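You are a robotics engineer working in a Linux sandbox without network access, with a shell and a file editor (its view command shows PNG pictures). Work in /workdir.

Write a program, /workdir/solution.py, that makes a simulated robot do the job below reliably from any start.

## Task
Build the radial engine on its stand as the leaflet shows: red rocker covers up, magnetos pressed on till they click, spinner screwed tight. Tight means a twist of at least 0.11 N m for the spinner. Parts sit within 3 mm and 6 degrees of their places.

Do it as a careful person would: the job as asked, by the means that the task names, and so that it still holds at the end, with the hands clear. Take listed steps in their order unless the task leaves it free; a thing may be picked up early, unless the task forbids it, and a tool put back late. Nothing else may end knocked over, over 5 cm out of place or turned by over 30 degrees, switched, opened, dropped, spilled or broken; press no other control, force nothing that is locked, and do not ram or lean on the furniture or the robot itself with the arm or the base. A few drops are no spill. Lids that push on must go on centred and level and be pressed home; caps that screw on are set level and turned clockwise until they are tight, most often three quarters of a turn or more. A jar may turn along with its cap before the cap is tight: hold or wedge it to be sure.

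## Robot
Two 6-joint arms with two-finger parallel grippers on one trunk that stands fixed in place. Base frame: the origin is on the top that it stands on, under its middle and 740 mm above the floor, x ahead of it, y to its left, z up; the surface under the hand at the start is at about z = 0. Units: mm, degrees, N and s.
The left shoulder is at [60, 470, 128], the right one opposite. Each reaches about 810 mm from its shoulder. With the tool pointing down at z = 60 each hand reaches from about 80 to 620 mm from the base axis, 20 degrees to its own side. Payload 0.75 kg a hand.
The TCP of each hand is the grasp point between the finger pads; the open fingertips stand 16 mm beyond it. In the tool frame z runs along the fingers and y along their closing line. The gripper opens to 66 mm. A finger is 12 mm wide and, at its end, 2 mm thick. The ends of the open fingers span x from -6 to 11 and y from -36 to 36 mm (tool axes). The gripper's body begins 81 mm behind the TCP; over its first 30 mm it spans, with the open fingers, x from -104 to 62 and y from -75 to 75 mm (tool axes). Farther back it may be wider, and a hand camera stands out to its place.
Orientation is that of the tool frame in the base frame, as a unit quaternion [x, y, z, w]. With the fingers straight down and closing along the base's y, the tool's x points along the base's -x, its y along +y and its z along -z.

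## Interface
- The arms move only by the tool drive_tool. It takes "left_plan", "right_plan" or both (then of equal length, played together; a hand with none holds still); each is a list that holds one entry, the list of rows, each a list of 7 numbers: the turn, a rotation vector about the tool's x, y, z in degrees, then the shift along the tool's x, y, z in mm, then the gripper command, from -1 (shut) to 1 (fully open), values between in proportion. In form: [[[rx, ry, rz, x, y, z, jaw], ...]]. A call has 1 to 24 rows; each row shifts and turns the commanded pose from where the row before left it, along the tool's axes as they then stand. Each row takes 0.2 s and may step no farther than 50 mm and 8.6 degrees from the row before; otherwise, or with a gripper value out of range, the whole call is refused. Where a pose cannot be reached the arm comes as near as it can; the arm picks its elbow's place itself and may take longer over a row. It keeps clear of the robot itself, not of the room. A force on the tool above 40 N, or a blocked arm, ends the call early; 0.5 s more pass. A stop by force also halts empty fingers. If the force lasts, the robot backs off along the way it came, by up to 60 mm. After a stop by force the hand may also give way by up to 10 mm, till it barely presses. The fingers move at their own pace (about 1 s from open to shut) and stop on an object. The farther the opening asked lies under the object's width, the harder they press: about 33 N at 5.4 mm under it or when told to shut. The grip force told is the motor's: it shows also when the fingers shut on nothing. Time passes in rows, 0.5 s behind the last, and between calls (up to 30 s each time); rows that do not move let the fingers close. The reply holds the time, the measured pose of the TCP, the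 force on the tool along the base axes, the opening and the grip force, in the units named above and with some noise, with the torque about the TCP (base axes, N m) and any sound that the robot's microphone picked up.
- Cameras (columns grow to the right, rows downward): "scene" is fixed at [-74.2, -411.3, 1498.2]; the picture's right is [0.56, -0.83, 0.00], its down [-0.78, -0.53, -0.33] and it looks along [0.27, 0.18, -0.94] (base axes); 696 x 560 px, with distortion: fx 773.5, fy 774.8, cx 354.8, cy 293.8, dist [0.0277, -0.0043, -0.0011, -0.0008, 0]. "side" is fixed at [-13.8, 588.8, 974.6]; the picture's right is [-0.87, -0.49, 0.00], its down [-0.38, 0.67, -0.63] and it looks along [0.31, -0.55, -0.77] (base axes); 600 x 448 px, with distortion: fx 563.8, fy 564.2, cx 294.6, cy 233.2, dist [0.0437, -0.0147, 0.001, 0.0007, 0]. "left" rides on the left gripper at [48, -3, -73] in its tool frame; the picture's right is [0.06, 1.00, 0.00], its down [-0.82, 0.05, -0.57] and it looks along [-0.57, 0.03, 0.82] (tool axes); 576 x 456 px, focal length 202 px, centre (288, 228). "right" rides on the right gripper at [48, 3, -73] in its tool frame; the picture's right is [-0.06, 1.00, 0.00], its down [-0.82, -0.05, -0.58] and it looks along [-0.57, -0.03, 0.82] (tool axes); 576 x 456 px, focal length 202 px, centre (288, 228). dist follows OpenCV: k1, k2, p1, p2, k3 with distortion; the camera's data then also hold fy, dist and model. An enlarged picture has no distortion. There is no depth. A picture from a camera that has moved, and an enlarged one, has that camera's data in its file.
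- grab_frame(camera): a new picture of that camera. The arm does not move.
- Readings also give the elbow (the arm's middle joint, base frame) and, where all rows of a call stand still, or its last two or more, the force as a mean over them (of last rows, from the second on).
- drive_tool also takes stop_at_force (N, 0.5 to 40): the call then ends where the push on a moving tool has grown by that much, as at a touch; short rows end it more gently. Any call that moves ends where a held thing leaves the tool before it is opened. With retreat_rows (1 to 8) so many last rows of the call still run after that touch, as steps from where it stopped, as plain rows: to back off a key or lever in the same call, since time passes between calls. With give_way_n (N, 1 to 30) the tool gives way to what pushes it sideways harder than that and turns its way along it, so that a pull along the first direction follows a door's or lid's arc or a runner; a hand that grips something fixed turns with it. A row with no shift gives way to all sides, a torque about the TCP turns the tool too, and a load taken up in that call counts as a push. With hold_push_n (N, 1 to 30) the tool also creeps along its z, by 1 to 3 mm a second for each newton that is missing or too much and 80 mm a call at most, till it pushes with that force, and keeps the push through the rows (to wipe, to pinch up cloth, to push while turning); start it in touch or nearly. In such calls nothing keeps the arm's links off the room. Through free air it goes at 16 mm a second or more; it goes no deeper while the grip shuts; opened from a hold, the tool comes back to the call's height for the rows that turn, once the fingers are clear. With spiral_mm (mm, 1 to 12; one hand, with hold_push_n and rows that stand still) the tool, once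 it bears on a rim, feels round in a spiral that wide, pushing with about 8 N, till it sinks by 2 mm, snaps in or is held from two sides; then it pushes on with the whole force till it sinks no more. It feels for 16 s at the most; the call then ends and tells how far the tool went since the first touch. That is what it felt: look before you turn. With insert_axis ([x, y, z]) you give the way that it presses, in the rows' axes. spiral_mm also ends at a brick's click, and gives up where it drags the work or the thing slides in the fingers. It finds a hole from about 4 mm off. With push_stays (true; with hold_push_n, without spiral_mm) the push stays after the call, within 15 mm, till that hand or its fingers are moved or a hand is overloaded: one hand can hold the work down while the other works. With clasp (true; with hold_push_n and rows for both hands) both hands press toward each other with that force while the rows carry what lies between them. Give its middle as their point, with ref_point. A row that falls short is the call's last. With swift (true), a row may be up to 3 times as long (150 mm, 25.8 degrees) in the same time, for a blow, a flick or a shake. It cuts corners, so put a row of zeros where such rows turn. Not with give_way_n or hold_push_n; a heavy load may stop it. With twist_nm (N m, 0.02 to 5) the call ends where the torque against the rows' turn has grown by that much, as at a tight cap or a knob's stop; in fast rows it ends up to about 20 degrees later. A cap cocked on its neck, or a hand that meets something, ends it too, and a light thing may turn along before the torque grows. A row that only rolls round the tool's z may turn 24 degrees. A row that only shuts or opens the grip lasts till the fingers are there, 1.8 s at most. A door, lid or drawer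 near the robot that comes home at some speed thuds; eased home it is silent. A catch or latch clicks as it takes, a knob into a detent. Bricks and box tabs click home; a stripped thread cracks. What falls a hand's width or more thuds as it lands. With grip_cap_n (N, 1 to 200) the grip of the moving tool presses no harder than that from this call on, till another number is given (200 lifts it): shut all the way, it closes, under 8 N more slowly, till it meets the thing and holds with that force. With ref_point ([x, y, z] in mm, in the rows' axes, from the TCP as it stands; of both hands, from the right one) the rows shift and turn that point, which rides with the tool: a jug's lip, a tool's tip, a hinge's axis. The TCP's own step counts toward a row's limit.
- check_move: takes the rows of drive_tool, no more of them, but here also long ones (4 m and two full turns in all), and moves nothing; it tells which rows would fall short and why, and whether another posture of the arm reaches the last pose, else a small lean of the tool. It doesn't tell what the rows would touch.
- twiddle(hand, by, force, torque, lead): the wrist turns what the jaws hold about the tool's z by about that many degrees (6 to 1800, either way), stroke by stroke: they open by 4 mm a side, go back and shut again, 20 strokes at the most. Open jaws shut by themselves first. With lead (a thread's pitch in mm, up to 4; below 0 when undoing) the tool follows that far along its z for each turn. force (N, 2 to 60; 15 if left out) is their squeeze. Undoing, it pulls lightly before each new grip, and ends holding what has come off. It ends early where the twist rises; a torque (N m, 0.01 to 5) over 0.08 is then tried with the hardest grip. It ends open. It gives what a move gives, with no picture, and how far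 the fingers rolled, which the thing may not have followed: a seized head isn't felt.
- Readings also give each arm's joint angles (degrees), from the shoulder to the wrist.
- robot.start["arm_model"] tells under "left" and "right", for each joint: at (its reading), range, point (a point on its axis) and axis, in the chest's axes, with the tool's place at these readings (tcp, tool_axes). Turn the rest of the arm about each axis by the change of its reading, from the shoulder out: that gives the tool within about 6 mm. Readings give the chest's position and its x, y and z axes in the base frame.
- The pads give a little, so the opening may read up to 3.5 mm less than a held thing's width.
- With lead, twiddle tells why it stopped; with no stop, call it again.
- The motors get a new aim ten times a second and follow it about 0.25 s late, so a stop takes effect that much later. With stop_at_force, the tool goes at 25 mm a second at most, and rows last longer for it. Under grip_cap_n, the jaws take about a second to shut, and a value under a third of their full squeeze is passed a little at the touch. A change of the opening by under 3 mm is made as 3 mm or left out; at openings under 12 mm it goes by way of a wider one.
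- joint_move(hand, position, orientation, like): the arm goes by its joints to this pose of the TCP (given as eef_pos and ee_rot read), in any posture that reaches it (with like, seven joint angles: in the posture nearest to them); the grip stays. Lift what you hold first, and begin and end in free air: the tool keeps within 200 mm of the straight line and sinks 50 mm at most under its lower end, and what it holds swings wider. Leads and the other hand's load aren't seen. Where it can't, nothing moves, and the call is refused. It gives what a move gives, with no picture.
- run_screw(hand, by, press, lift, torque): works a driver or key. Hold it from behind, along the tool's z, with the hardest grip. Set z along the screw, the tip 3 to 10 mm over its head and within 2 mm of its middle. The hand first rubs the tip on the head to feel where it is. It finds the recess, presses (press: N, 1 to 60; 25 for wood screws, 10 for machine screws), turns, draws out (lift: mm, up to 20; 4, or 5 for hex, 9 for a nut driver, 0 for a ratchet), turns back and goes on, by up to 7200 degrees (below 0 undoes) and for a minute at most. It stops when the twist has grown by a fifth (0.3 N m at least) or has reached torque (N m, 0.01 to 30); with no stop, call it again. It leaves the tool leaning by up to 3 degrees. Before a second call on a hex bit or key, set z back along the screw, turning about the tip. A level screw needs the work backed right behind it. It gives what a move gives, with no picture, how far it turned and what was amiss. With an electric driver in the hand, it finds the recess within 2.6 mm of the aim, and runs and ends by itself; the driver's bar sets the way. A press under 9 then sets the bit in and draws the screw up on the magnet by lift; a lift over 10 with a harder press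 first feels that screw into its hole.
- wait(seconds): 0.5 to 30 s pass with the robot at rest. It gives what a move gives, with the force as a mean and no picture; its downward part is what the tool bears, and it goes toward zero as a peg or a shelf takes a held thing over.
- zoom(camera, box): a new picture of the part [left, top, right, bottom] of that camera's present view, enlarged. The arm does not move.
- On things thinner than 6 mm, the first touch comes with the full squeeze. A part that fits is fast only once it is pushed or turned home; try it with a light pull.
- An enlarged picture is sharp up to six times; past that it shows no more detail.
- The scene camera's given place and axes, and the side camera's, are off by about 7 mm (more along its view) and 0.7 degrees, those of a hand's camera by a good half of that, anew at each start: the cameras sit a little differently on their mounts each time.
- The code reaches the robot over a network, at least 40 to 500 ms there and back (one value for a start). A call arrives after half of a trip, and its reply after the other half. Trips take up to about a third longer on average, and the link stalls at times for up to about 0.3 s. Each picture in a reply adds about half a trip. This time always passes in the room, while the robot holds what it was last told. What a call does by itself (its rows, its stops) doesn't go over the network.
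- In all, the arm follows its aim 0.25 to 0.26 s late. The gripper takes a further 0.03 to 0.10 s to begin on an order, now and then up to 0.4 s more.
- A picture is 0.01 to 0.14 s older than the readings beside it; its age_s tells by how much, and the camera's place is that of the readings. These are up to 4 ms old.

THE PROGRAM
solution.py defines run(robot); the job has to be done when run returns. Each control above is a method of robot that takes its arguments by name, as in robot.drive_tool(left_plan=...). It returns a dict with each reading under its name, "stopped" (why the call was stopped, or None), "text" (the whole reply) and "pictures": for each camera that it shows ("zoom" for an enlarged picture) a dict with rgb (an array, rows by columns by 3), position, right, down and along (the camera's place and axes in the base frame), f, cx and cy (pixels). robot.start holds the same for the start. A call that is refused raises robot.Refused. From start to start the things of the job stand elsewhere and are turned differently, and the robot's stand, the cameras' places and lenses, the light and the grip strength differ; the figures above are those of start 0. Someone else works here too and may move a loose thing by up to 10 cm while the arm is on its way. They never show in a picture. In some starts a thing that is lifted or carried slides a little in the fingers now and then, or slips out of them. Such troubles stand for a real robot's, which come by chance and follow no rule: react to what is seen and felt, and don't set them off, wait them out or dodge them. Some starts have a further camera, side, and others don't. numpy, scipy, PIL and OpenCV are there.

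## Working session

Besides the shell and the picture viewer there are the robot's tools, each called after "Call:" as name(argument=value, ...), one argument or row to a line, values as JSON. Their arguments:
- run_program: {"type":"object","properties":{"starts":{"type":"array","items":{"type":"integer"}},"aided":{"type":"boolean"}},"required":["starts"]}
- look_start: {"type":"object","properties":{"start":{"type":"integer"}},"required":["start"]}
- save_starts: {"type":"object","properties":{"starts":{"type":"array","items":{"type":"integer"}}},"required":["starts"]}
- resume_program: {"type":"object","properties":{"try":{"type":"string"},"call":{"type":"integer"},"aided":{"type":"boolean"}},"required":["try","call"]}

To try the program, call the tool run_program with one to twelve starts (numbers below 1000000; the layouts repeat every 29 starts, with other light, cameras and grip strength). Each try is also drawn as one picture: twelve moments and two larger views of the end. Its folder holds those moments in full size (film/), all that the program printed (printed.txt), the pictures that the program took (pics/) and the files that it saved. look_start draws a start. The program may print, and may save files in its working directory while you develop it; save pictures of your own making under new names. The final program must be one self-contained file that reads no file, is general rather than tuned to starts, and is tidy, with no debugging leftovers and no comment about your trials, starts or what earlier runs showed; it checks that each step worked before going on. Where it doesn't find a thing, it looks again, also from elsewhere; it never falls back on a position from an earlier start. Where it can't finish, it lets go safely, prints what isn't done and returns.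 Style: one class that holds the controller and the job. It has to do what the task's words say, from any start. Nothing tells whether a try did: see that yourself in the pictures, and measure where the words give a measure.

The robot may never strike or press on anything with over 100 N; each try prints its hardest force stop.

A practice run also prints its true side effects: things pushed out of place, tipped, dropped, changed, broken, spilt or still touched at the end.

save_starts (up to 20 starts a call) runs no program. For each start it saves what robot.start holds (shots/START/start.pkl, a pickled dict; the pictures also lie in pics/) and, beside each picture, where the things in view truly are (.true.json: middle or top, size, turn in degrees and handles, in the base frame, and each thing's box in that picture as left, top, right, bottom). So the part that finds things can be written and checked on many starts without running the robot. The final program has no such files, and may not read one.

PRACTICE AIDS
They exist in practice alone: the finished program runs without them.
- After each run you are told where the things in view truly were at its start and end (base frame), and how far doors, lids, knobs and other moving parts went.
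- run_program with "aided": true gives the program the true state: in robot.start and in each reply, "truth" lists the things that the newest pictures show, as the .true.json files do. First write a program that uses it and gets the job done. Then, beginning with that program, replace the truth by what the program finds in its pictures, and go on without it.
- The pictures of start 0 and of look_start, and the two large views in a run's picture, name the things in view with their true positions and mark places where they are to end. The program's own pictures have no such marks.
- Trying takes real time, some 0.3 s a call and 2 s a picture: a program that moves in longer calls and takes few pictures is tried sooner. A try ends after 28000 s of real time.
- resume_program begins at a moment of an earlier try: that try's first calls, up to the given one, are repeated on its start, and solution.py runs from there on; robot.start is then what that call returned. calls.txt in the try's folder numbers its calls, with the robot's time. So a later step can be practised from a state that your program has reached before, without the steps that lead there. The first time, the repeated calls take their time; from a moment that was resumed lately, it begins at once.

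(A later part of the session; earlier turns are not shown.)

```bash
cd /workdir; ls; wc -l src/*.py engine.py; cat mk.sh; cat sub.py
```

```text
__pycache__
ba.py
bl.py
cs.py
dev.py
dev_full.py
ed.py
engine.py
fits
ft.py
geo.py
harness.py
log.sh
mk.sh
models.py
mont.py
mv.py
mv2.py
off.py
offl.py
pics
pl.py
plot.py
runs
sf.py
shots
showlog.py
solution.py
src
start0
stats.py
sub.py
t1.py
t10.py
t11.py
t12.py
t13.py
t14.py
t15.py
t16.py
t17.py
t18.py
t19.py
t2.py
t20.py
t21.py
t22.py
t23.py
t24.py
t3.py
t4.py
t5.py
t6.py
t7.py
t8.py
t9.py
v
views.py
    81 src/a_geometry.py
   165 src/b_shapes.py
   188 src/c_vision.py
    66 src/c_w_finder.py
    88 src/d_kinds.py
   380 src/e_core.py
   229 src/f_plan.py
   340 src/g_job.py
  1537 engine.py
  3074 total
#!/bin/bash
cd /workdir; cat src/[a-z]_*.py > engine.py
def sub(f,a,b):
    f='/workdir/'+f;s=open(f).read();assert s.count(a)==1,(f,s.count(a),a);open(f,'w').write(s.replace(a,b))
def between(f,a,z,b):
    f='/workdir/'+f;s=open(f).read();assert s.count(a)==1,(f,s.count(a),a);i=s.index(a);j=s.index(z,i) if z else len(s);open(f,'w').write(s[:i]+b+s[j:])
```

```bash
cd /workdir; cat src/a_geometry.py src/b_shapes.py
```

```text
"""Builds the model radial engine on its stand, in the order of its leaflet.

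The parts are found by their colours, then measured by fitting the edges of their shapes to pictures
of the hand cameras. One Kalman filter holds the places of all parts together with the errors of the
arms and of their cameras, so that every picture also calibrates the arm that took it.
Poses are 4 x 4 matrices in mm; angles are in degrees, except in six-number twists (radians).
"""
import contextlib
import functools
import itertools
from types import SimpleNamespace as Record

import cv2
import numpy as np
from scipy.ndimage import median_filter
from scipy.spatial import ConvexHull, KDTree
from scipy.spatial.transform import Rotation


# ---------------------------------------------------------------- poses

def frame(axes, origin=(0, 0, 0)):
    pose = np.eye(4)
    pose[:3, :3], pose[:3, 3] = axes, origin
    return pose


def shift(x=0.0, y=0.0, z=0.0):
    return frame(np.eye(3), (x, y, z))


def twist(six):
    return frame(cv2.Rodrigues(np.array(six[3:], float))[0], six[:3])


def untwist(pose):
    return np.r_[pose[:3, 3], Rotation.from_matrix(pose[:3, :3]).as_rotvec()]


def turn(axis, degrees):
    six = np.zeros(6)
    six[3 + "xyz".index(axis)] = np.radians(degrees)
    return twist(six)


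def inverse(pose):
    return frame(pose[:3, :3].T, -pose[:3, :3].T @ pose[:3, 3])


def moved(pose, points):
    return np.asarray(points, float) @ pose[:3, :3].T + pose[:3, 3]


def heading(pose):
    return np.degrees(np.arctan2(pose[1, 0], pose[0, 0]))


def lean(pose):
    return np.degrees(np.arccos(np.clip(pose[2, 2], -1, 1)))


def wrapped(degrees, period=360.0):
    return (degrees + period / 2) % period - period / 2


def squared_up(axes):
    u, _, v = np.linalg.svd(np.array(axes, float).T)
    return u @ v


def spread(across, along, tilt, spin):
    """Covariance of a twist from standard deviations in mm and degrees."""
    return np.diag(np.r_[across, across, along, np.radians([tilt, tilt, spin])] ** 2)


def carried_over(pose, covariance):
    """A twist's covariance, given in the axes pose, in the axes that pose is given in."""
    axes = pose[:3, :3]
    adjoint = np.block([[axes, np.cross(pose[:3, 3], axes.T).T], [np.zeros((3, 3)), axes]])
    return adjoint @ covariance @ adjoint.T


# ---------------------------------------------------------------- shapes
# A shape is a list of convex solids, each (corners, tone). Solids of different tone show an edge
# where they meet. PLAIN solids hide what lies behind them, but their own edges are not used.

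PLAIN, BORE = -1, 9
SEVENTH = 360 / 7
NOTCHES = [90 + k * SEVENTH for k in range(7)]
DOWELS = [-90 - SEVENTH, -90 + SEVENTH]
PINS = [90, 210, 330]
DOWEL_RADIUS, PIN_RADIUS = 39.0, 17.8
SHAFT_TOP, DOWEL_TOP, WALL_TOP, MAT_TOP = 150.0, 93.0, 70.0, 8.0


def lathe(profile, x=0.0, sides=32):
    angles = np.arange(sides) * 2 * np.pi / sides
    return np.array([[x + r * np.cos(a), r * np.sin(a), z] for r, z in profile for a in angles])


def block(xs, ys, zs):
    return np.array([[x, y, z] for x in xs for y in ys for z in zs], float)


def bevelled(xs, ys, zs, bevel):
    spans = np.array([xs, ys, zs], float)
    return np.vstack([block(*(spans + np.outer(1 - kept, [bevel, -bevel]))) for kept in np.eye(3)])


def spun(corners, degrees):
    return moved(turn("z", degrees), corners)


def bore(radius, top, x=0.0):
    return lathe([(radius, top - 0.5), (radius, top + 0.02)], x)


def toothed(root, tip, teeth, height):
    tooth = np.vstack([block([root - 0.2], [-1.05, 1.05], [0, height]), block([tip], [-0.42, 0.42], [0, height])])
    return [(lathe([(root, 0), (root, height)]), 0)] + [(spun(tooth, k * 360 / teeth), 0) for k in range(teeth)]


def stand_solids():
    half = np.tan(np.pi / 7)
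    solids = [(lathe([(62, 0), (62, 12.2), (58, 16.2)], sides=64), 0), (lathe([(24, 16.2), (24, 40.6)]), PLAIN),
              (np.vstack([spun(block([38], [38 * half], [40.6, 46]), a) for a in NOTCHES]), 1),
              (lathe([(4.97, 46), (4.97, 136)]), 2), (lathe([(4.9, 136), (4.9, 148)]), PLAIN),
              (lathe([(4.1, 148), (4.1, SHAFT_TOP)]), 3)]
    for a in NOTCHES:
        sill = [[x, side * x * half, z] for x in (33, 38) for side in (-1, 1) for z in (46, 54)]
        solids.append((spun(sill, a), 1))
        for side in (-1, 1):
            cheek = [[x, side * y, z] for x in (33, 38)
                     for y, z in ((8.25, 54), (x * half, 54), (x * half, WALL_TOP), (9.75, WALL_TOP), (8.25, 68.3))]
            solids.append((spun(cheek, a), 1))
    for a in DOWELS:
        solids.append((spun(lathe([(2.55, WALL_TOP), (2.55, 90.6), (1.2, DOWEL_TOP)], DOWEL_RADIUS, 16), a), 3))
    for a in (45, 135, 225, 315):
        solids.append((spun(block([22, 77.8], [-4.6, 4.6], [25.6, 34.2]), a), 0))
        for back, face, brow in ((54, 58.3, 56.3), (77.8, 73.6, 75.6)):
            lug = [[x, y, z] for y in (-4.6, 4.6)
                   for x, z in ((back, 34.2), (face, 34.2), (face, 41.1), (brow, 43.9), (back, 43.9))]
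            solids.append((spun(lug, a), 0))
    return solids


def ring_solids():
    section = lathe([(7, 0)], 66, 16)[:, [0, 2, 1]] + [0, 0, 7]
    return [(np.vstack([spun(section, a), spun(section, a + 7.5)]), 0) for a in np.arange(0, 360, 7.5)]


def drum_solids():
    return [(lathe([(22, 0.9), (22, 7), (20, 9)], sides=48), 0), (lathe([(11, 9), (11, 22), (10, 23)]), 0),
            (bore(5.35, 23), BORE)]


def cylinder_solids():
    """Its x runs from the foot to the head along the barrel, and is the radius on the engine less 58 mm."""
    def barrel(profile):
        return lathe(profile, sides=24)[:, [2, 0, 1]]

    solids = [(block([29.9, 32.8], [-10.9, 10.9], [-7.8, 7.7]), 0), (block([32.8, 38.4], [-7.9, 7.9], [-7.8, 7.7]), 0),
              (bevelled([38.4, 41.4], [-12.45, 12.45], [-12, 12], 0.8), 0),
              (barrel([(13.5, 41.4), (13.5, 65.6)]), PLAIN), (barrel([(14, 65.6), (14, 78), (7, 84.4)]), PLAIN)]
    rocker = bevelled([72.8, 88.8], [3, 12], [5.9, 16.9], 2)
    rod = np.vstack([barrel([(1.3, 41.4)]) + [0, 4.3, 13.3], barrel([(1.3, 73)]) + [0, 7.6, 14.5]])
    for side in (-1, 1):
        solids += [(rocker * [1, side, 1], 1), (rod * [1, side, 1], PLAIN)]
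    return [(corners + [-58, 0, 14], tone) for corners, tone in solids]


def cover_solids():
    corners = [spun(block([41.45], [0], [0, 8.2]), -90 + k * SEVENTH) for k in (0, 2, 3, 4, 5)]
    plate = np.vstack(corners + [spun(block([34.1], [-10.9, 10.9], [0, 8.2]), a) for a in DOWELS])
    ear = np.vstack([lathe([(9.05, 8.2), (9.05, 12)], DOWEL_RADIUS, 12), block([22], [-9.05, 9.05], [8.2, 12])])
    solids = [(plate, 0), (lathe([(29, 8.2), (29, 18.3), (28.5, 19.2)], sides=48), 0), (bore(5.3, 19.2), BORE)]
    for a in PINS:
        solids.append((spun(lathe([(2.58, 19.2), (2.58, 28.7), (1.2, 31)], PIN_RADIUS, 16), a), 1))
    for a in DOWELS:
        solids += [(spun(ear, a), 0), (spun(bore(2.72, 12, DOWEL_RADIUS), a), BORE)]
    return solids + [(spun(lathe([(1.77, 8.2), (1.77, 10)], 34, 6), a), 1) for a in NOTCHES]


def magneto_solids():
    return [(lathe([(8, 0), (8, 16)]), 0), (lathe([(7, 16), (7, 20)]), PLAIN), (lathe([(8, 20), (8, 30), (5, 33)]), 0)]


def planet_solids():
    return toothed(7.0, 8.05, 16, 12) + [(bore(2.7, 12), BORE)]


def sun_solids():
    return toothed(8.5, 9.52, 19, 12) + [(lathe([(8.03, 12), (8.03, 22)]), 0), (bore(5.3, 22), BORE)]


def nose_solids():
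    return [(lathe([(29, 0), (29, 12), (26.55, 18.2), (16, 32)], sides=48), 0), (bore(5.32, 32), BORE)]


def propeller_solids():
    blade = np.vstack([block([14], [-5, 5], [3, 13]), block([55], [-12, 12], [2, 14]), block([110], [-3, 3], [6, 10])])
    return [(lathe([(15, 1), (15, 15), (14, 16)]), 0), (bore(5.35, 16), BORE), (blade, PLAIN), (spun(blade, 180), PLAIN)]


def spinner_solids():
    return [(lathe([(15, 1.5), (15, 12.7), (14.45, 17), (13.2, 22), (10.35, 27), (6.3, 31), (2.5, 33.4), (0.2, 34)]), 0)]


def finger_solids(side):
    """One finger in the tool's axes, with its tip's inner face at y = 0."""
    def bar(outline):
        return np.array([[x, side * y, z] for x, z in outline for y in ((16 - z) * 0.103, 2.3 + (16 - z) * 0.398)])

    base = np.vstack([bar([(-18.9, -32), (18.5, -32)]), block([-20, 30], [5 * side, 30 * side], [-44, -58])])
    return [(bar([(-1.05, 16), (8.8, 16), (12.5, -2.3), (-7.85, -2.3)]), 0),
            (bar([(2.7, -2.3), (12.5, -2.3), (18.5, -32), (8.5, -32)]), 0),
            (bar([(2.7, -2.3), (-7.85, -2.3), (-18.9, -32), (-10.6, -32)]), 0), (base, PLAIN)]


def make_shape(solids, pitch=0.5):
    """The faces of each solid, and points along its edges with the normals of the two faces that meet there."""
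    faces, edges, cloud = [], [], []
    for index, (corners, tone) in enumerate(solids):
        hull = ConvexHull(corners)
        faces.append(hull.equations[np.unique(hull.equations.round(4), axis=0, return_index=True)[1]])
        cloud.append(np.linspace(corners[hull.simplices], corners[hull.simplices[:, [1, 2, 0]]], 30).reshape(-1, 3))
        for face, (corner, neighbours) in enumerate(zip(hull.simplices, hull.neighbors)):
            for k, other in enumerate(neighbours):
                first, second = hull.equations[face, :3], hull.equations[other, :3]
                if tone != PLAIN and other > face and first @ second < 0.99995:
                    edges.append(np.r_[corners[corner[k - 1]], corners[corner[k - 2]], first, second, index])
    edges = np.array(edges)
    lengths = np.linalg.norm(edges[:, 3:6] - edges[:, :3], axis=1)
    counts = np.maximum(1, np.round(lengths / pitch)).astype(int)
    share = np.concatenate([(np.arange(n) + 0.5) / n for n in counts])[:, None]
    edges, lengths = np.repeat(edges, counts, axis=0), np.repeat(lengths, counts)[:, None]
    centres = np.array([(corners.min(0) + corners.max(0)) / 2 for corners, _ in solids])
    points = edges[:, :3] * (1 - share) + edges[:, 3:6] * share
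    cloud = np.vstack(cloud)
    cloud = cloud[np.unique(np.round(cloud / 3) @ [1, 1e3, 1e6], return_index=True)[1]]
    return Record(solids=solids, faces=faces, cloud=cloud, centres=centres, corners=np.vstack([corners for corners, _ in solids]),
                  radii=np.array([np.linalg.norm(s[0] - c, axis=1).max() for s, c in zip(solids, centres)]),
                  points=points, ways=(edges[:, 3:6] - edges[:, :3]) / lengths, first=edges[:, 6:9],
                  second=edges[:, 9:12], owner=edges[:, 12].astype(int), middle=(points.min(0) + points.max(0)) / 2,
                  sharp=(edges[:, 6:9] * edges[:, 9:12]).sum(1) < np.cos(np.radians(28)))
```

```bash
cd /workdir; cat src/c_vision.py
```

```text
# ---------------------------------------------------------------- fitting a shape to a picture
# "bodies" is a list of (shape, pose in the camera's axes).

def project(picture, points):
    return points[..., :2] / points[..., 2:] * picture["f"] + [picture["cx"] - 0.5, picture["cy"] - 0.5]


def rays_through(picture, pixels):
    rays = np.c_[(pixels - [picture["cx"] - 0.5, picture["cy"] - 0.5]) / picture["f"], np.ones(len(pixels))]
    return rays / np.linalg.norm(rays, axis=1)[:, None]


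def cast(bodies, rays):
    """What each ray meets first: its distance, the normal and tone there, and the indices of body and solid."""
    hit = Record(far=np.full(len(rays), 1e6), normal=np.zeros((len(rays), 3)), label=np.full((len(rays), 3), -9))
    for body, (shape, pose) in enumerate(bodies):
        eye, local = inverse(pose)[:3, 3], rays @ pose[:3, :3]
        towards = shape.centres - eye
        reach = towards @ local.T
        near = ((towards ** 2).sum(1) - shape.radii ** 2)[:, None] < reach * np.abs(reach)
        near[(towards ** 2).sum(1) < shape.radii ** 2] = True
        for solid in np.nonzero(near.any(1))[0]:
            which, faces = np.nonzero(near[solid])[0], shape.faces[solid]
            slope = local[which] @ faces[:, :3].T + 1e-12
            crossing = -(faces[:, :3] @ eye + faces[:, 3]) / slope
            entries = np.where(slope < 0, crossing, -1e9)
            entry, leave = entries.max(1), np.where(slope > 0, crossing, 1e9).min(1)
            met = (entry < leave) & (entry > 0) & (entry < hit.far[which])
            hit.far[which[met]] = entry[met]
            hit.normal[which[met]] = faces[entries[met].argmax(1), :3] @ pose[:3, :3].T
            hit.label[which[met]] = shape.solids[solid][1], body, solid
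    return hit


def projected_edges(picture, shape, pose, which):
    """Pixels and unit normals of some edge points, and how far a unit step along each edge goes in the picture."""
    points = moved(pose, shape.points[which])
    pixels = project(picture, points)
    along = (project(picture, points + 0.01 * shape.ways[which] @ pose[:3, :3].T) - pixels) * 100
    size = np.linalg.norm(along, axis=1) + 1e-9
    return pixels, along[:, ::-1] * [-1, 1] / size[:, None], size * points[:, 2] / picture["f"]


def visible_edges(picture, bodies, pitch=4):
    """Indices of the first body's edge points that should show as edges, about one in each pitch of pixels."""
    shape, pose = bodies[0]
    view = inverse(pose)[:3, 3] - shape.points
    first, second = (view * shape.first).sum(1) > 0, (view * shape.second).sum(1) > 0
    which = np.nonzero(((first != second) | (shape.sharp & first)) & (moved(pose, shape.points)[:, 2] > 20))[0]
    pixels, normals, size = projected_edges(picture, shape, pose, which)
    inside = (pixels > 4).all(1) & (pixels < np.array(picture["rgb"].shape[1::-1]) - 5).all(1) & (size > 0.2)
    which, pixels, normals = which[inside], pixels[inside], normals[inside]
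    hit = cast(bodies, rays_through(picture, np.vstack([pixels + 1.2 * normals, pixels - 1.2 * normals])))
    far, normal, label = (a.reshape(2, len(which), *a.shape[1:]) for a in (hit.far, hit.normal, hit.label))
    distance = np.linalg.norm(view[which], axis=1)
    slack = 0.5 + 7 * distance / picture["f"]
    differ = (label[0, :, 0] != label[1, :, 0]) | ((normal[0] * normal[1]).sum(1) < 0.9) | (np.ptp(far, axis=0) > 3 * slack)
    own = (label[..., 1] == 0) & (label[..., 2] == shape.owner[which])
    shows = differ & own.any(0) & (own | (far > distance - slack)).all(0)
    cells = np.c_[pixels // pitch, np.round(np.arctan2(normals[:, 1], normals[:, 0]) % np.pi / 0.8)]
    return which[shows][np.unique(cells[shows], axis=0, return_index=True)[1]]


def edge_maps(picture):
    """The smoothed logarithm of a picture, its grain, and at half size a map of edges for each of 8 directions."""
    if "edges" not in picture:
        image = cv2.GaussianBlur(np.log(picture["rgb"].astype(np.float32) + 25), (0, 0), 1.0)
        small = cv2.resize(image, None, fx=0.5, fy=0.5, interpolation=cv2.INTER_AREA)
        gx, gy = cv2.Sobel(small, cv2.CV_32F, 1, 0) / 16, cv2.Sobel(small, cv2.CV_32F, 0, 1) / 16
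        grain = max(0.006, 3 * float(np.median(np.sqrt((gx * gx + gy * gy).sum(2)))))
        power = np.array([np.linalg.norm(gx * np.cos(a) + gy * np.sin(a), axis=2) for a in np.arange(8) * np.pi / 8])
        crosswise = np.roll(power, 4, axis=0)
        directed = ((power - crosswise) / (power + crosswise + 2 * grain)).astype(np.float32)
        picture["edges"] = Record(image=image, grain=grain, directed=directed)
    return picture["edges"]


def edge_candidates(picture, pixels, normals, reach):
    """Offsets and weights of the four strongest edges along each normal."""
    maps, steps = edge_maps(picture), np.arange(-reach - 2, reach + 3)
    lines, profile = pixels[:, None] + steps[None, :, None] * normals[:, None], 0
    for aside in range(-2, 3):
        at = (lines + aside * (normals[:, ::-1] * [1, -1])[:, None]).astype(np.float32)
        profile = profile + cv2.remap(maps.image, at[..., 0], at[..., 1], cv2.INTER_LINEAR, borderMode=cv2.BORDER_REPLICATE)
    slope = np.linalg.norm(profile[:, 2:] - profile[:, :-2], axis=2) / 10
    peaks = np.where((slope[:, 1:-1] >= slope[:, :-2]) & (slope[:, 1:-1] > slope[:, 2:]), slope[:, 1:-1], 0)
    best, rows = np.argsort(-peaks, axis=1)[:, :4], np.arange(len(pixels))[:, None]
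    before, top, after = slope[rows, best], slope[rows, best + 1], slope[rows, best + 2]
    offsets = best - reach + np.clip((before - after) / (2 * (before - 2 * top + after) - 1e-9), -0.5, 0.5)
    strength = peaks[rows, best]
    return offsets, strength ** 2 / (strength ** 2 + (1.5 * maps.grain) ** 2) * np.sqrt(np.minimum(strength, 0.1) / 0.03)


def pixel_gains(picture, shape, pose, which, directions):
    """How far edge points move along these directions of the picture for each component of the body's twist."""
    points = moved(pose, shape.points[which])
    gains = np.c_[directions, -(directions * points[:, :2]).sum(1) / points[:, 2]] * picture["f"] / points[:, 2:]
    gains = gains @ pose[:3, :3]
    return np.c_[gains, np.cross(shape.points[which], gains)]


def direction_bins(normals):
    return np.round(np.arctan2(normals[:, 1], normals[:, 0]) * 8 / np.pi).astype(int) % 8


def match_score(picture, shape, pose, which):
    pixels, normals, _ = projected_edges(picture, shape, pose, which)
    directed = edge_maps(picture).directed
    x, y = np.round((pixels - 0.5) / 2).astype(int).clip(0, np.array(directed.shape[:0:-1]) - 1).T
    return float(directed[direction_bins(normals), y, x].mean())


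def coarse_guesses(picture, shape, pose, which, prior, count=3):
    """Twists worth refining: poses drawn from the prior, each slid over the picture to where it matches best."""
    rng = np.random.default_rng(0)
    which = rng.permutation(which)[:160]
    gains = np.vstack([pixel_gains(picture, shape, pose, which, np.tile(way, (len(which), 1))) for way in np.eye(2)])
    centre_gain = gains.reshape(2, -1, 6).mean(1)
    centre_spread = centre_gain @ prior @ centre_gain.T + np.eye(2)
    reach = int(np.clip(1.6 * np.sqrt(centre_spread.diagonal().max()), 3, 90))
    pad = 2 * reach + 2
    directed = np.pad([cv2.GaussianBlur(m, (0, 0), 1.0) for m in edge_maps(picture).directed], ((0, 0), (pad, pad), (pad, pad)))
    slides = 2.0 * np.stack(np.meshgrid(*[np.arange(-reach, reach + 1)] * 2), -1)
    slide_cost = 0.004 * ((slides @ np.linalg.inv(centre_spread)) * slides).sum(2)
    recentre = prior @ centre_gain.T @ np.linalg.inv(centre_spread)
    root, weight = np.linalg.cholesky(prior), np.linalg.inv(prior)
    found, around = [], np.zeros(6)
    for scale, draws in ((0.0, 1), (1.2, 70), (0.6, 35), (0.3, 25)):
        for _ in range(draws):
            step = scale * root @ rng.standard_normal(6)
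            guess = around + step - recentre @ centre_gain @ step
            pixels, normals, _ = projected_edges(picture, shape, pose @ twist(guess), which)
            corner = np.round((pixels - centre_gain @ guess - 0.5) / 2).astype(int) + pad - reach
            corner = corner.clip(0, np.array(directed.shape[:0:-1]) - 2 * reach - 1)
            total = sum(directed[k, y:y + 2 * reach + 1, x:x + 2 * reach + 1] for k, (x, y) in zip(direction_bins(normals), corner))
            total = total / len(which) - slide_cost
            best = np.unravel_index(total.argmax(), total.shape)
            guess = guess + recentre @ (slides[best] - centre_gain @ guess)
            found.append((total[best] + slide_cost[best] - 0.004 * guess @ weight @ guess, guess))
        found.sort(key=lambda entry: -entry[0])
        around = found[0][1]
    guesses = []
    for _, guess in found:
        if len(guesses) < count and all(np.std(gains @ (guess - other)) > 3 or np.abs(centre_gain @ (guess - other)).max() > 6
                                        for other in guesses):
            guesses.append(guess)
    return guesses


def refine(picture, shape, pose, which, prior, guess, widths):
    """Draws the edges onto the picture's. Returns the twist, and what the picture alone would add to it, how surely."""
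    weight = np.linalg.inv(prior)
    for width in widths:
        now = pose @ twist(guess)
        pixels, normals, _ = projected_edges(picture, shape, now, which)
        offsets, strengths = edge_candidates(picture, pixels, normals, int(2.5 * width + 3))
        gains, step = pixel_gains(picture, shape, now, which, normals), np.zeros(6)
        for _ in range(5):
            votes = strengths * np.exp(-0.5 * ((offsets - (gains @ step)[:, None]) / width) ** 2)
            total = votes.sum(1)
            trust = total / (total + 0.15) / width ** 2 / max(3, len(which) / 150)
            information = gains.T @ (gains * trust[:, None])
            pull = gains.T @ (trust * (votes * offsets).sum(1) / (total + 1e-12))
            step = np.linalg.solve(information + weight, pull - weight @ guess)
        guess = untwist(twist(guess) @ twist(step))
    doubt = np.linalg.inv(information + 1e-4 * weight)
    return Record(twist=guess, rest=doubt @ (pull - information @ step), doubt=doubt)


def fit_shape(picture, bodies, prior):
    """Fits the first body, whose twist has the covariance prior. None if too little of it is in view."""
    (shape, pose), best = bodies[0], None
    which = visible_edges(picture, bodies)
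    if len(which) < 25:
        return None
    for guess in coarse_guesses(picture, shape, pose, which, prior):
        fit = refine(picture, shape, pose, which, prior, guess, (4, 3, 2))
        fit.merit = match_score(picture, shape, pose @ twist(fit.twist), which) - 0.004 * fit.twist @ np.linalg.solve(prior, fit.twist)
        if best is None or fit.merit > best.merit:
            best = fit
    which = visible_edges(picture, [(shape, pose @ twist(best.twist))] + bodies[1:])
    if len(which) < 25:
        return None
    fit = refine(picture, shape, pose, which, prior, best.twist, (2, 1.5, 1, 1))
    fit.score, fit.count = match_score(picture, shape, pose @ twist(fit.twist), which), len(which)
    return fit
```

```bash
cd /workdir; cat src/c_w_finder.py src/d_kinds.py
```

```text
# ---------------------------------------------------------------- finding parts by their colours
# Colours are the logarithms of brightness, redness and blueness, less those of the table or mat around.

CELL = 2.0
GRID = np.stack(np.meshgrid(np.arange(0, 600, CELL), np.arange(-720, 380, CELL), indexing="ij"), -1)
CLEAR_ROWS = 190
COLOURS = {
    "ground": ((0.03, 0, 0), (0.11, 0.04, 0.07)),
    "silver": ((-0.25, -0.01, 0.04), (0.15, 0.03, 0.06)),
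    "grey": ((-0.42, -0.06, 0.1), (0.2, 0.03, 0.06)),
    "black": ((-1.2, 0, 0), (0.33, 0.07, 0.1)),
    "red": ((-0.55, 0.8, 0), (0.35, 0.27, 0.1)),
    "blue": ((-0.45, -0.26, 0.34), (0.25, 0.07, 0.09)),
    "brown": ((-0.64, 0.43, -0.29), (0.25, 0.11, 0.09)),
    "gold": ((-0.65, 0.2, -0.7), (0.35, 0.1, 0.3)),
}


def circles(radii, z, sides=8):
    return lathe([(r, z) for r in radii], 0, sides)


def top_view(pictures, camera, height):
    """The colours that the pictures of one camera show on a level plane; NaN where they show nothing."""
    local = moved(inverse(camera), np.dstack([GRID, np.full(GRID.shape[:2], height)]))
    view = np.full(local.shape, np.nan, np.float32)
    for picture in pictures:
        pixels = project(picture, np.dstack([local[..., :2], local[..., 2].clip(1)])).astype(np.float32)
        seen = ((pixels >= -0.5) & (pixels <= np.array(picture["rgb"].shape[1::-1]) - 0.5)).all(2)
        smooth = cv2.GaussianBlur(picture["rgb"].astype(np.float32), (0, 0), picture["f"] / 400)
        view[seen] = np.log(cv2.remap(smooth, pixels, None, cv2.INTER_LINEAR, borderMode=cv2.BORDER_REPLICATE) + 8)[seen]
    return view @ np.float32([[1 / 3, 1, 0], [1 / 3, -1, -1], [1 / 3, 0, 1]])


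def colour_maps(pictures, camera):
    """Gives a function that tells, for a height over the mats, how well each cell matches each colour."""
    coarse = top_view(pictures, camera, MAT_TOP)[::6, ::6]
    coarse = np.where(np.isnan(coarse), np.nanmedian(coarse, axis=(0, 1)), coarse)
    ground = cv2.resize(median_filter(coarse, (19, 19, 1)), GRID.shape[1::-1])

    @functools.cache
    def at_height(height):
        view = top_view(pictures, camera, MAT_TOP + height) - ground
        likes = {name: np.exp(-0.5 * (((view - np.float32(mean)) / np.float32(width)) ** 2).sum(2))
                 for name, (mean, width) in COLOURS.items()}
        return {name: np.nan_to_num(like / (sum(likes.values()) + 0.01)) for name, like in likes.items()}

    return at_height


def mark_scores(maps, marks, headings):
    """For each cell, how well a part's marks show there at the best of these headings, and that heading.
    A mark is some points at one height with the colours that they have or, after a "not", do not have."""
    def shown(share, points):
        cells = np.round(points[:, :2] / CELL).astype(int) + pad
        return sum(share[i:i + GRID.shape[0], j:j + GRID.shape[1]] for i, j in cells) / len(cells)

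    pad, shares = 60, []
    for words, points in marks:
        share = sum(maps(points[0, 2])[word] for word in words.split() if word != "not")
        shares.append(np.pad(1 - share if words.startswith("not") else share, pad))
    scores = np.array([np.prod([shown(share, spun(points, angle)) for share, (_, points) in zip(shares, marks)], axis=0)
                       for angle in headings])
    return scores.max(0), np.array(headings)[scores.argmax(0)]


# ---------------------------------------------------------------- the parts, and how they are held

PAD = np.array([3.5, 0, 12])
DOWN = turn("y", 180)
ROUND = range(0, 360, 15)
FAINT = 0.12


def hold(point, yaw, tilt, roll=0):
    """The tool's pose with its pads at a point. At yaw 0 the camera is on the side of -x, and a tilt lowers it."""
    return shift(*point) @ turn("z", yaw) @ turn("y", -tilt) @ turn("x", roll) @ DOWN @ shift(*-PAD)


def upright_holds(height, yaws=(0,), tilts=(0, 8, -8, 16, -16, -24, 24, -32)):
    return [(hold((0, 0, height), yaw, tilt), abs(tilt) / 10) for yaw in yaws for tilt in tilts]


def kind(solids, size_doubt, width=0, holds=(), round_=True, least_score=0.21, pitch=0):
    return Record(solids=solids, size_doubt=size_doubt, width=width, holds=holds, round=round_, least_score=least_score, pitch=pitch)


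KINDS = {
    "stand": kind(stand_solids, 0.001, round_=False, least_score=FAINT),
    "ring": kind(ring_solids, 0.002, 14, [(hold((0, side * 66, 8.4), 0, 0, -side * roll), roll / 10)
                                          for side in (-1, 1) for roll in (10, 14, 18)]),
    "drum": kind(drum_solids, 0.003, 22, upright_holds(19)),
    "cylinder": kind(cylinder_solids, 0.003, 27, [(hold((-4, 0, 13 if roll else 11), yaw, tilt, roll), cost) for yaw, tilt, roll, cost in (
        (0, -18, 0, 0), (0, -24, 0, 0.3), (0, -32, 0, 2), (180, 8, 0, 1), (180, 14, 0, 1.5),
        (0, -18, 15, 3), (0, -18, -15, 3), (180, 8, 15, 3), (180, 8, -15, 3))], False),
    "cover": kind(cover_solids, 0.002, 58, upright_holds(15, (90, 270), (0, -8, 8)), False),
    "magneto": kind(magneto_solids, 0.004, 16, upright_holds(15) + [(grip, cost + 1) for grip, cost in upright_holds(25)]),
    "planet": kind(planet_solids, 0.004, 15, upright_holds(7), least_score=0.16, pitch=360 / 16),
    "sun": kind(sun_solids, 0.004, 16, upright_holds(18), least_score=0.18, pitch=360 / 19),
    "nose": kind(nose_solids, 0.003, 58, upright_holds(8)),
    "propeller": kind(propeller_solids, 0.004, 30, upright_holds(8, (0, 180)), False),
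    "spinner": kind(spinner_solids, 0.005, 30, [(hold((-PAD[0], 0, 8), 0, 0), 0)]),
}


# How each kind shows from above. The kinds are sought in this order, the plainest last.
MARKS = {
    "stand": [("black", circles([54], 8, 16)), ("grey black", circles([12, 26], 40)), ("not black", circles([96], 0, 12)),
              ("gold brown", block([-16, -8, 0, 8, 16], [-50], [8]))],
    "ring": [("brown", circles([66], 12, 24)), ("not brown", circles([52, 80], 12, 12))],
    "drum": [("gold", circles([14, 18], 8)), ("ground silver", circles([34], 8))],
    "cylinder": [("red", block([18, 22, 26], [-7.5, 7.5], [28])), ("black", block([-22, -16, -10, -4], [-9, 9], [20])),
                 ("not red black", block([-20, 0, 20], [-24, 24], [12])), ("not red", block([-20, -10, 0, 40], [-7.5, 7.5], [28]))],
    "propeller": [("brown", block(range(-84, 85, 8), [0], [12])), ("not brown", block(range(-80, 81, 20), [-24, 24], [12])),
                  ("gold", block([-106, -102, 102, 106], [0], [8]))],
    "nose": [("blue", circles([12, 20], 16)), ("not blue", circles([42], 12)), ("ground silver", circles([46], 8))],
    "cover": [("grey", circles([12, 24, 32], 12)), ("ground silver", circles([58], 8, 12)),
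              ("grey silver", np.vstack([spun(block([41, 45], [-4, 4], [8]), a) for a in DOWELS])),
              ("not grey", np.vstack([spun(block([44], [-4, 4], [8]), a) for a in NOTCHES]))],
    "spinner": [("red", circles([3, 7, 10], 16)), ("ground silver", circles([28], 12))],
    "sun": [("gold", circles([4, 7], 12)), ("not gold", circles([20], 12)), ("ground", circles([24], 12))],
    "magneto": [("black", circles([2, 5], 16)), ("ground", circles([26], 12))],
    "planet": [("silver grey", circles([2, 5], 8)), ("not ground", circles([2, 5], 8))]
    + [("ground", spun(block([-21, -16, 16, 21], [0], [8]), a)) for a in (0, 45, 90, 135)],
}
COUNTS = {"cylinder": 7, "magneto": 2, "planet": 3}


def gate(top, depth=3.0, aside=(0, 0), push=4.0):
    """A narrow place on the way down to a seat: it begins at the height top, and is passed best with this offset."""
    return Record(top=top, passed=top - depth, aside=aside, push=push)


def seat_on(base, pose, *gates, spins=ROUND, point=(0, 0, 0), push=4.0, guided=True):
    """Where a part belongs, in the axes of base, and by what angles it may lie turned. Its point must be in line.
    On a guided seat a shaft or a pin runs through it."""
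    return Record(base=base, pose=pose, gates=gates, spins=spins, point=np.array(point), push=push, guided=guided)


def hand_solids(opening):
    """The room that a hand takes up, in the tool's axes: its fingers, its body and its camera."""
    fingers = [corners + [0, side * opening / 2, 0] for side in (-1, 1) for corners, _ in finger_solids(side)]
    camera = moved(shift(48, 0, -73) @ turn("y", -35), block([-22, 22], [-25, 25], [-30, 2]))
    return fingers + [block([-104, 62], [-75, 75], [-81, -200]), block([-30, 30], [-30, 30], [-75, -81]), camera]


def distance(arm, pose):
    return np.linalg.norm(pose[:2, 3] - arm.pivots[0][:2])


class Stuck(Exception):
    """A step cannot be finished."""
```

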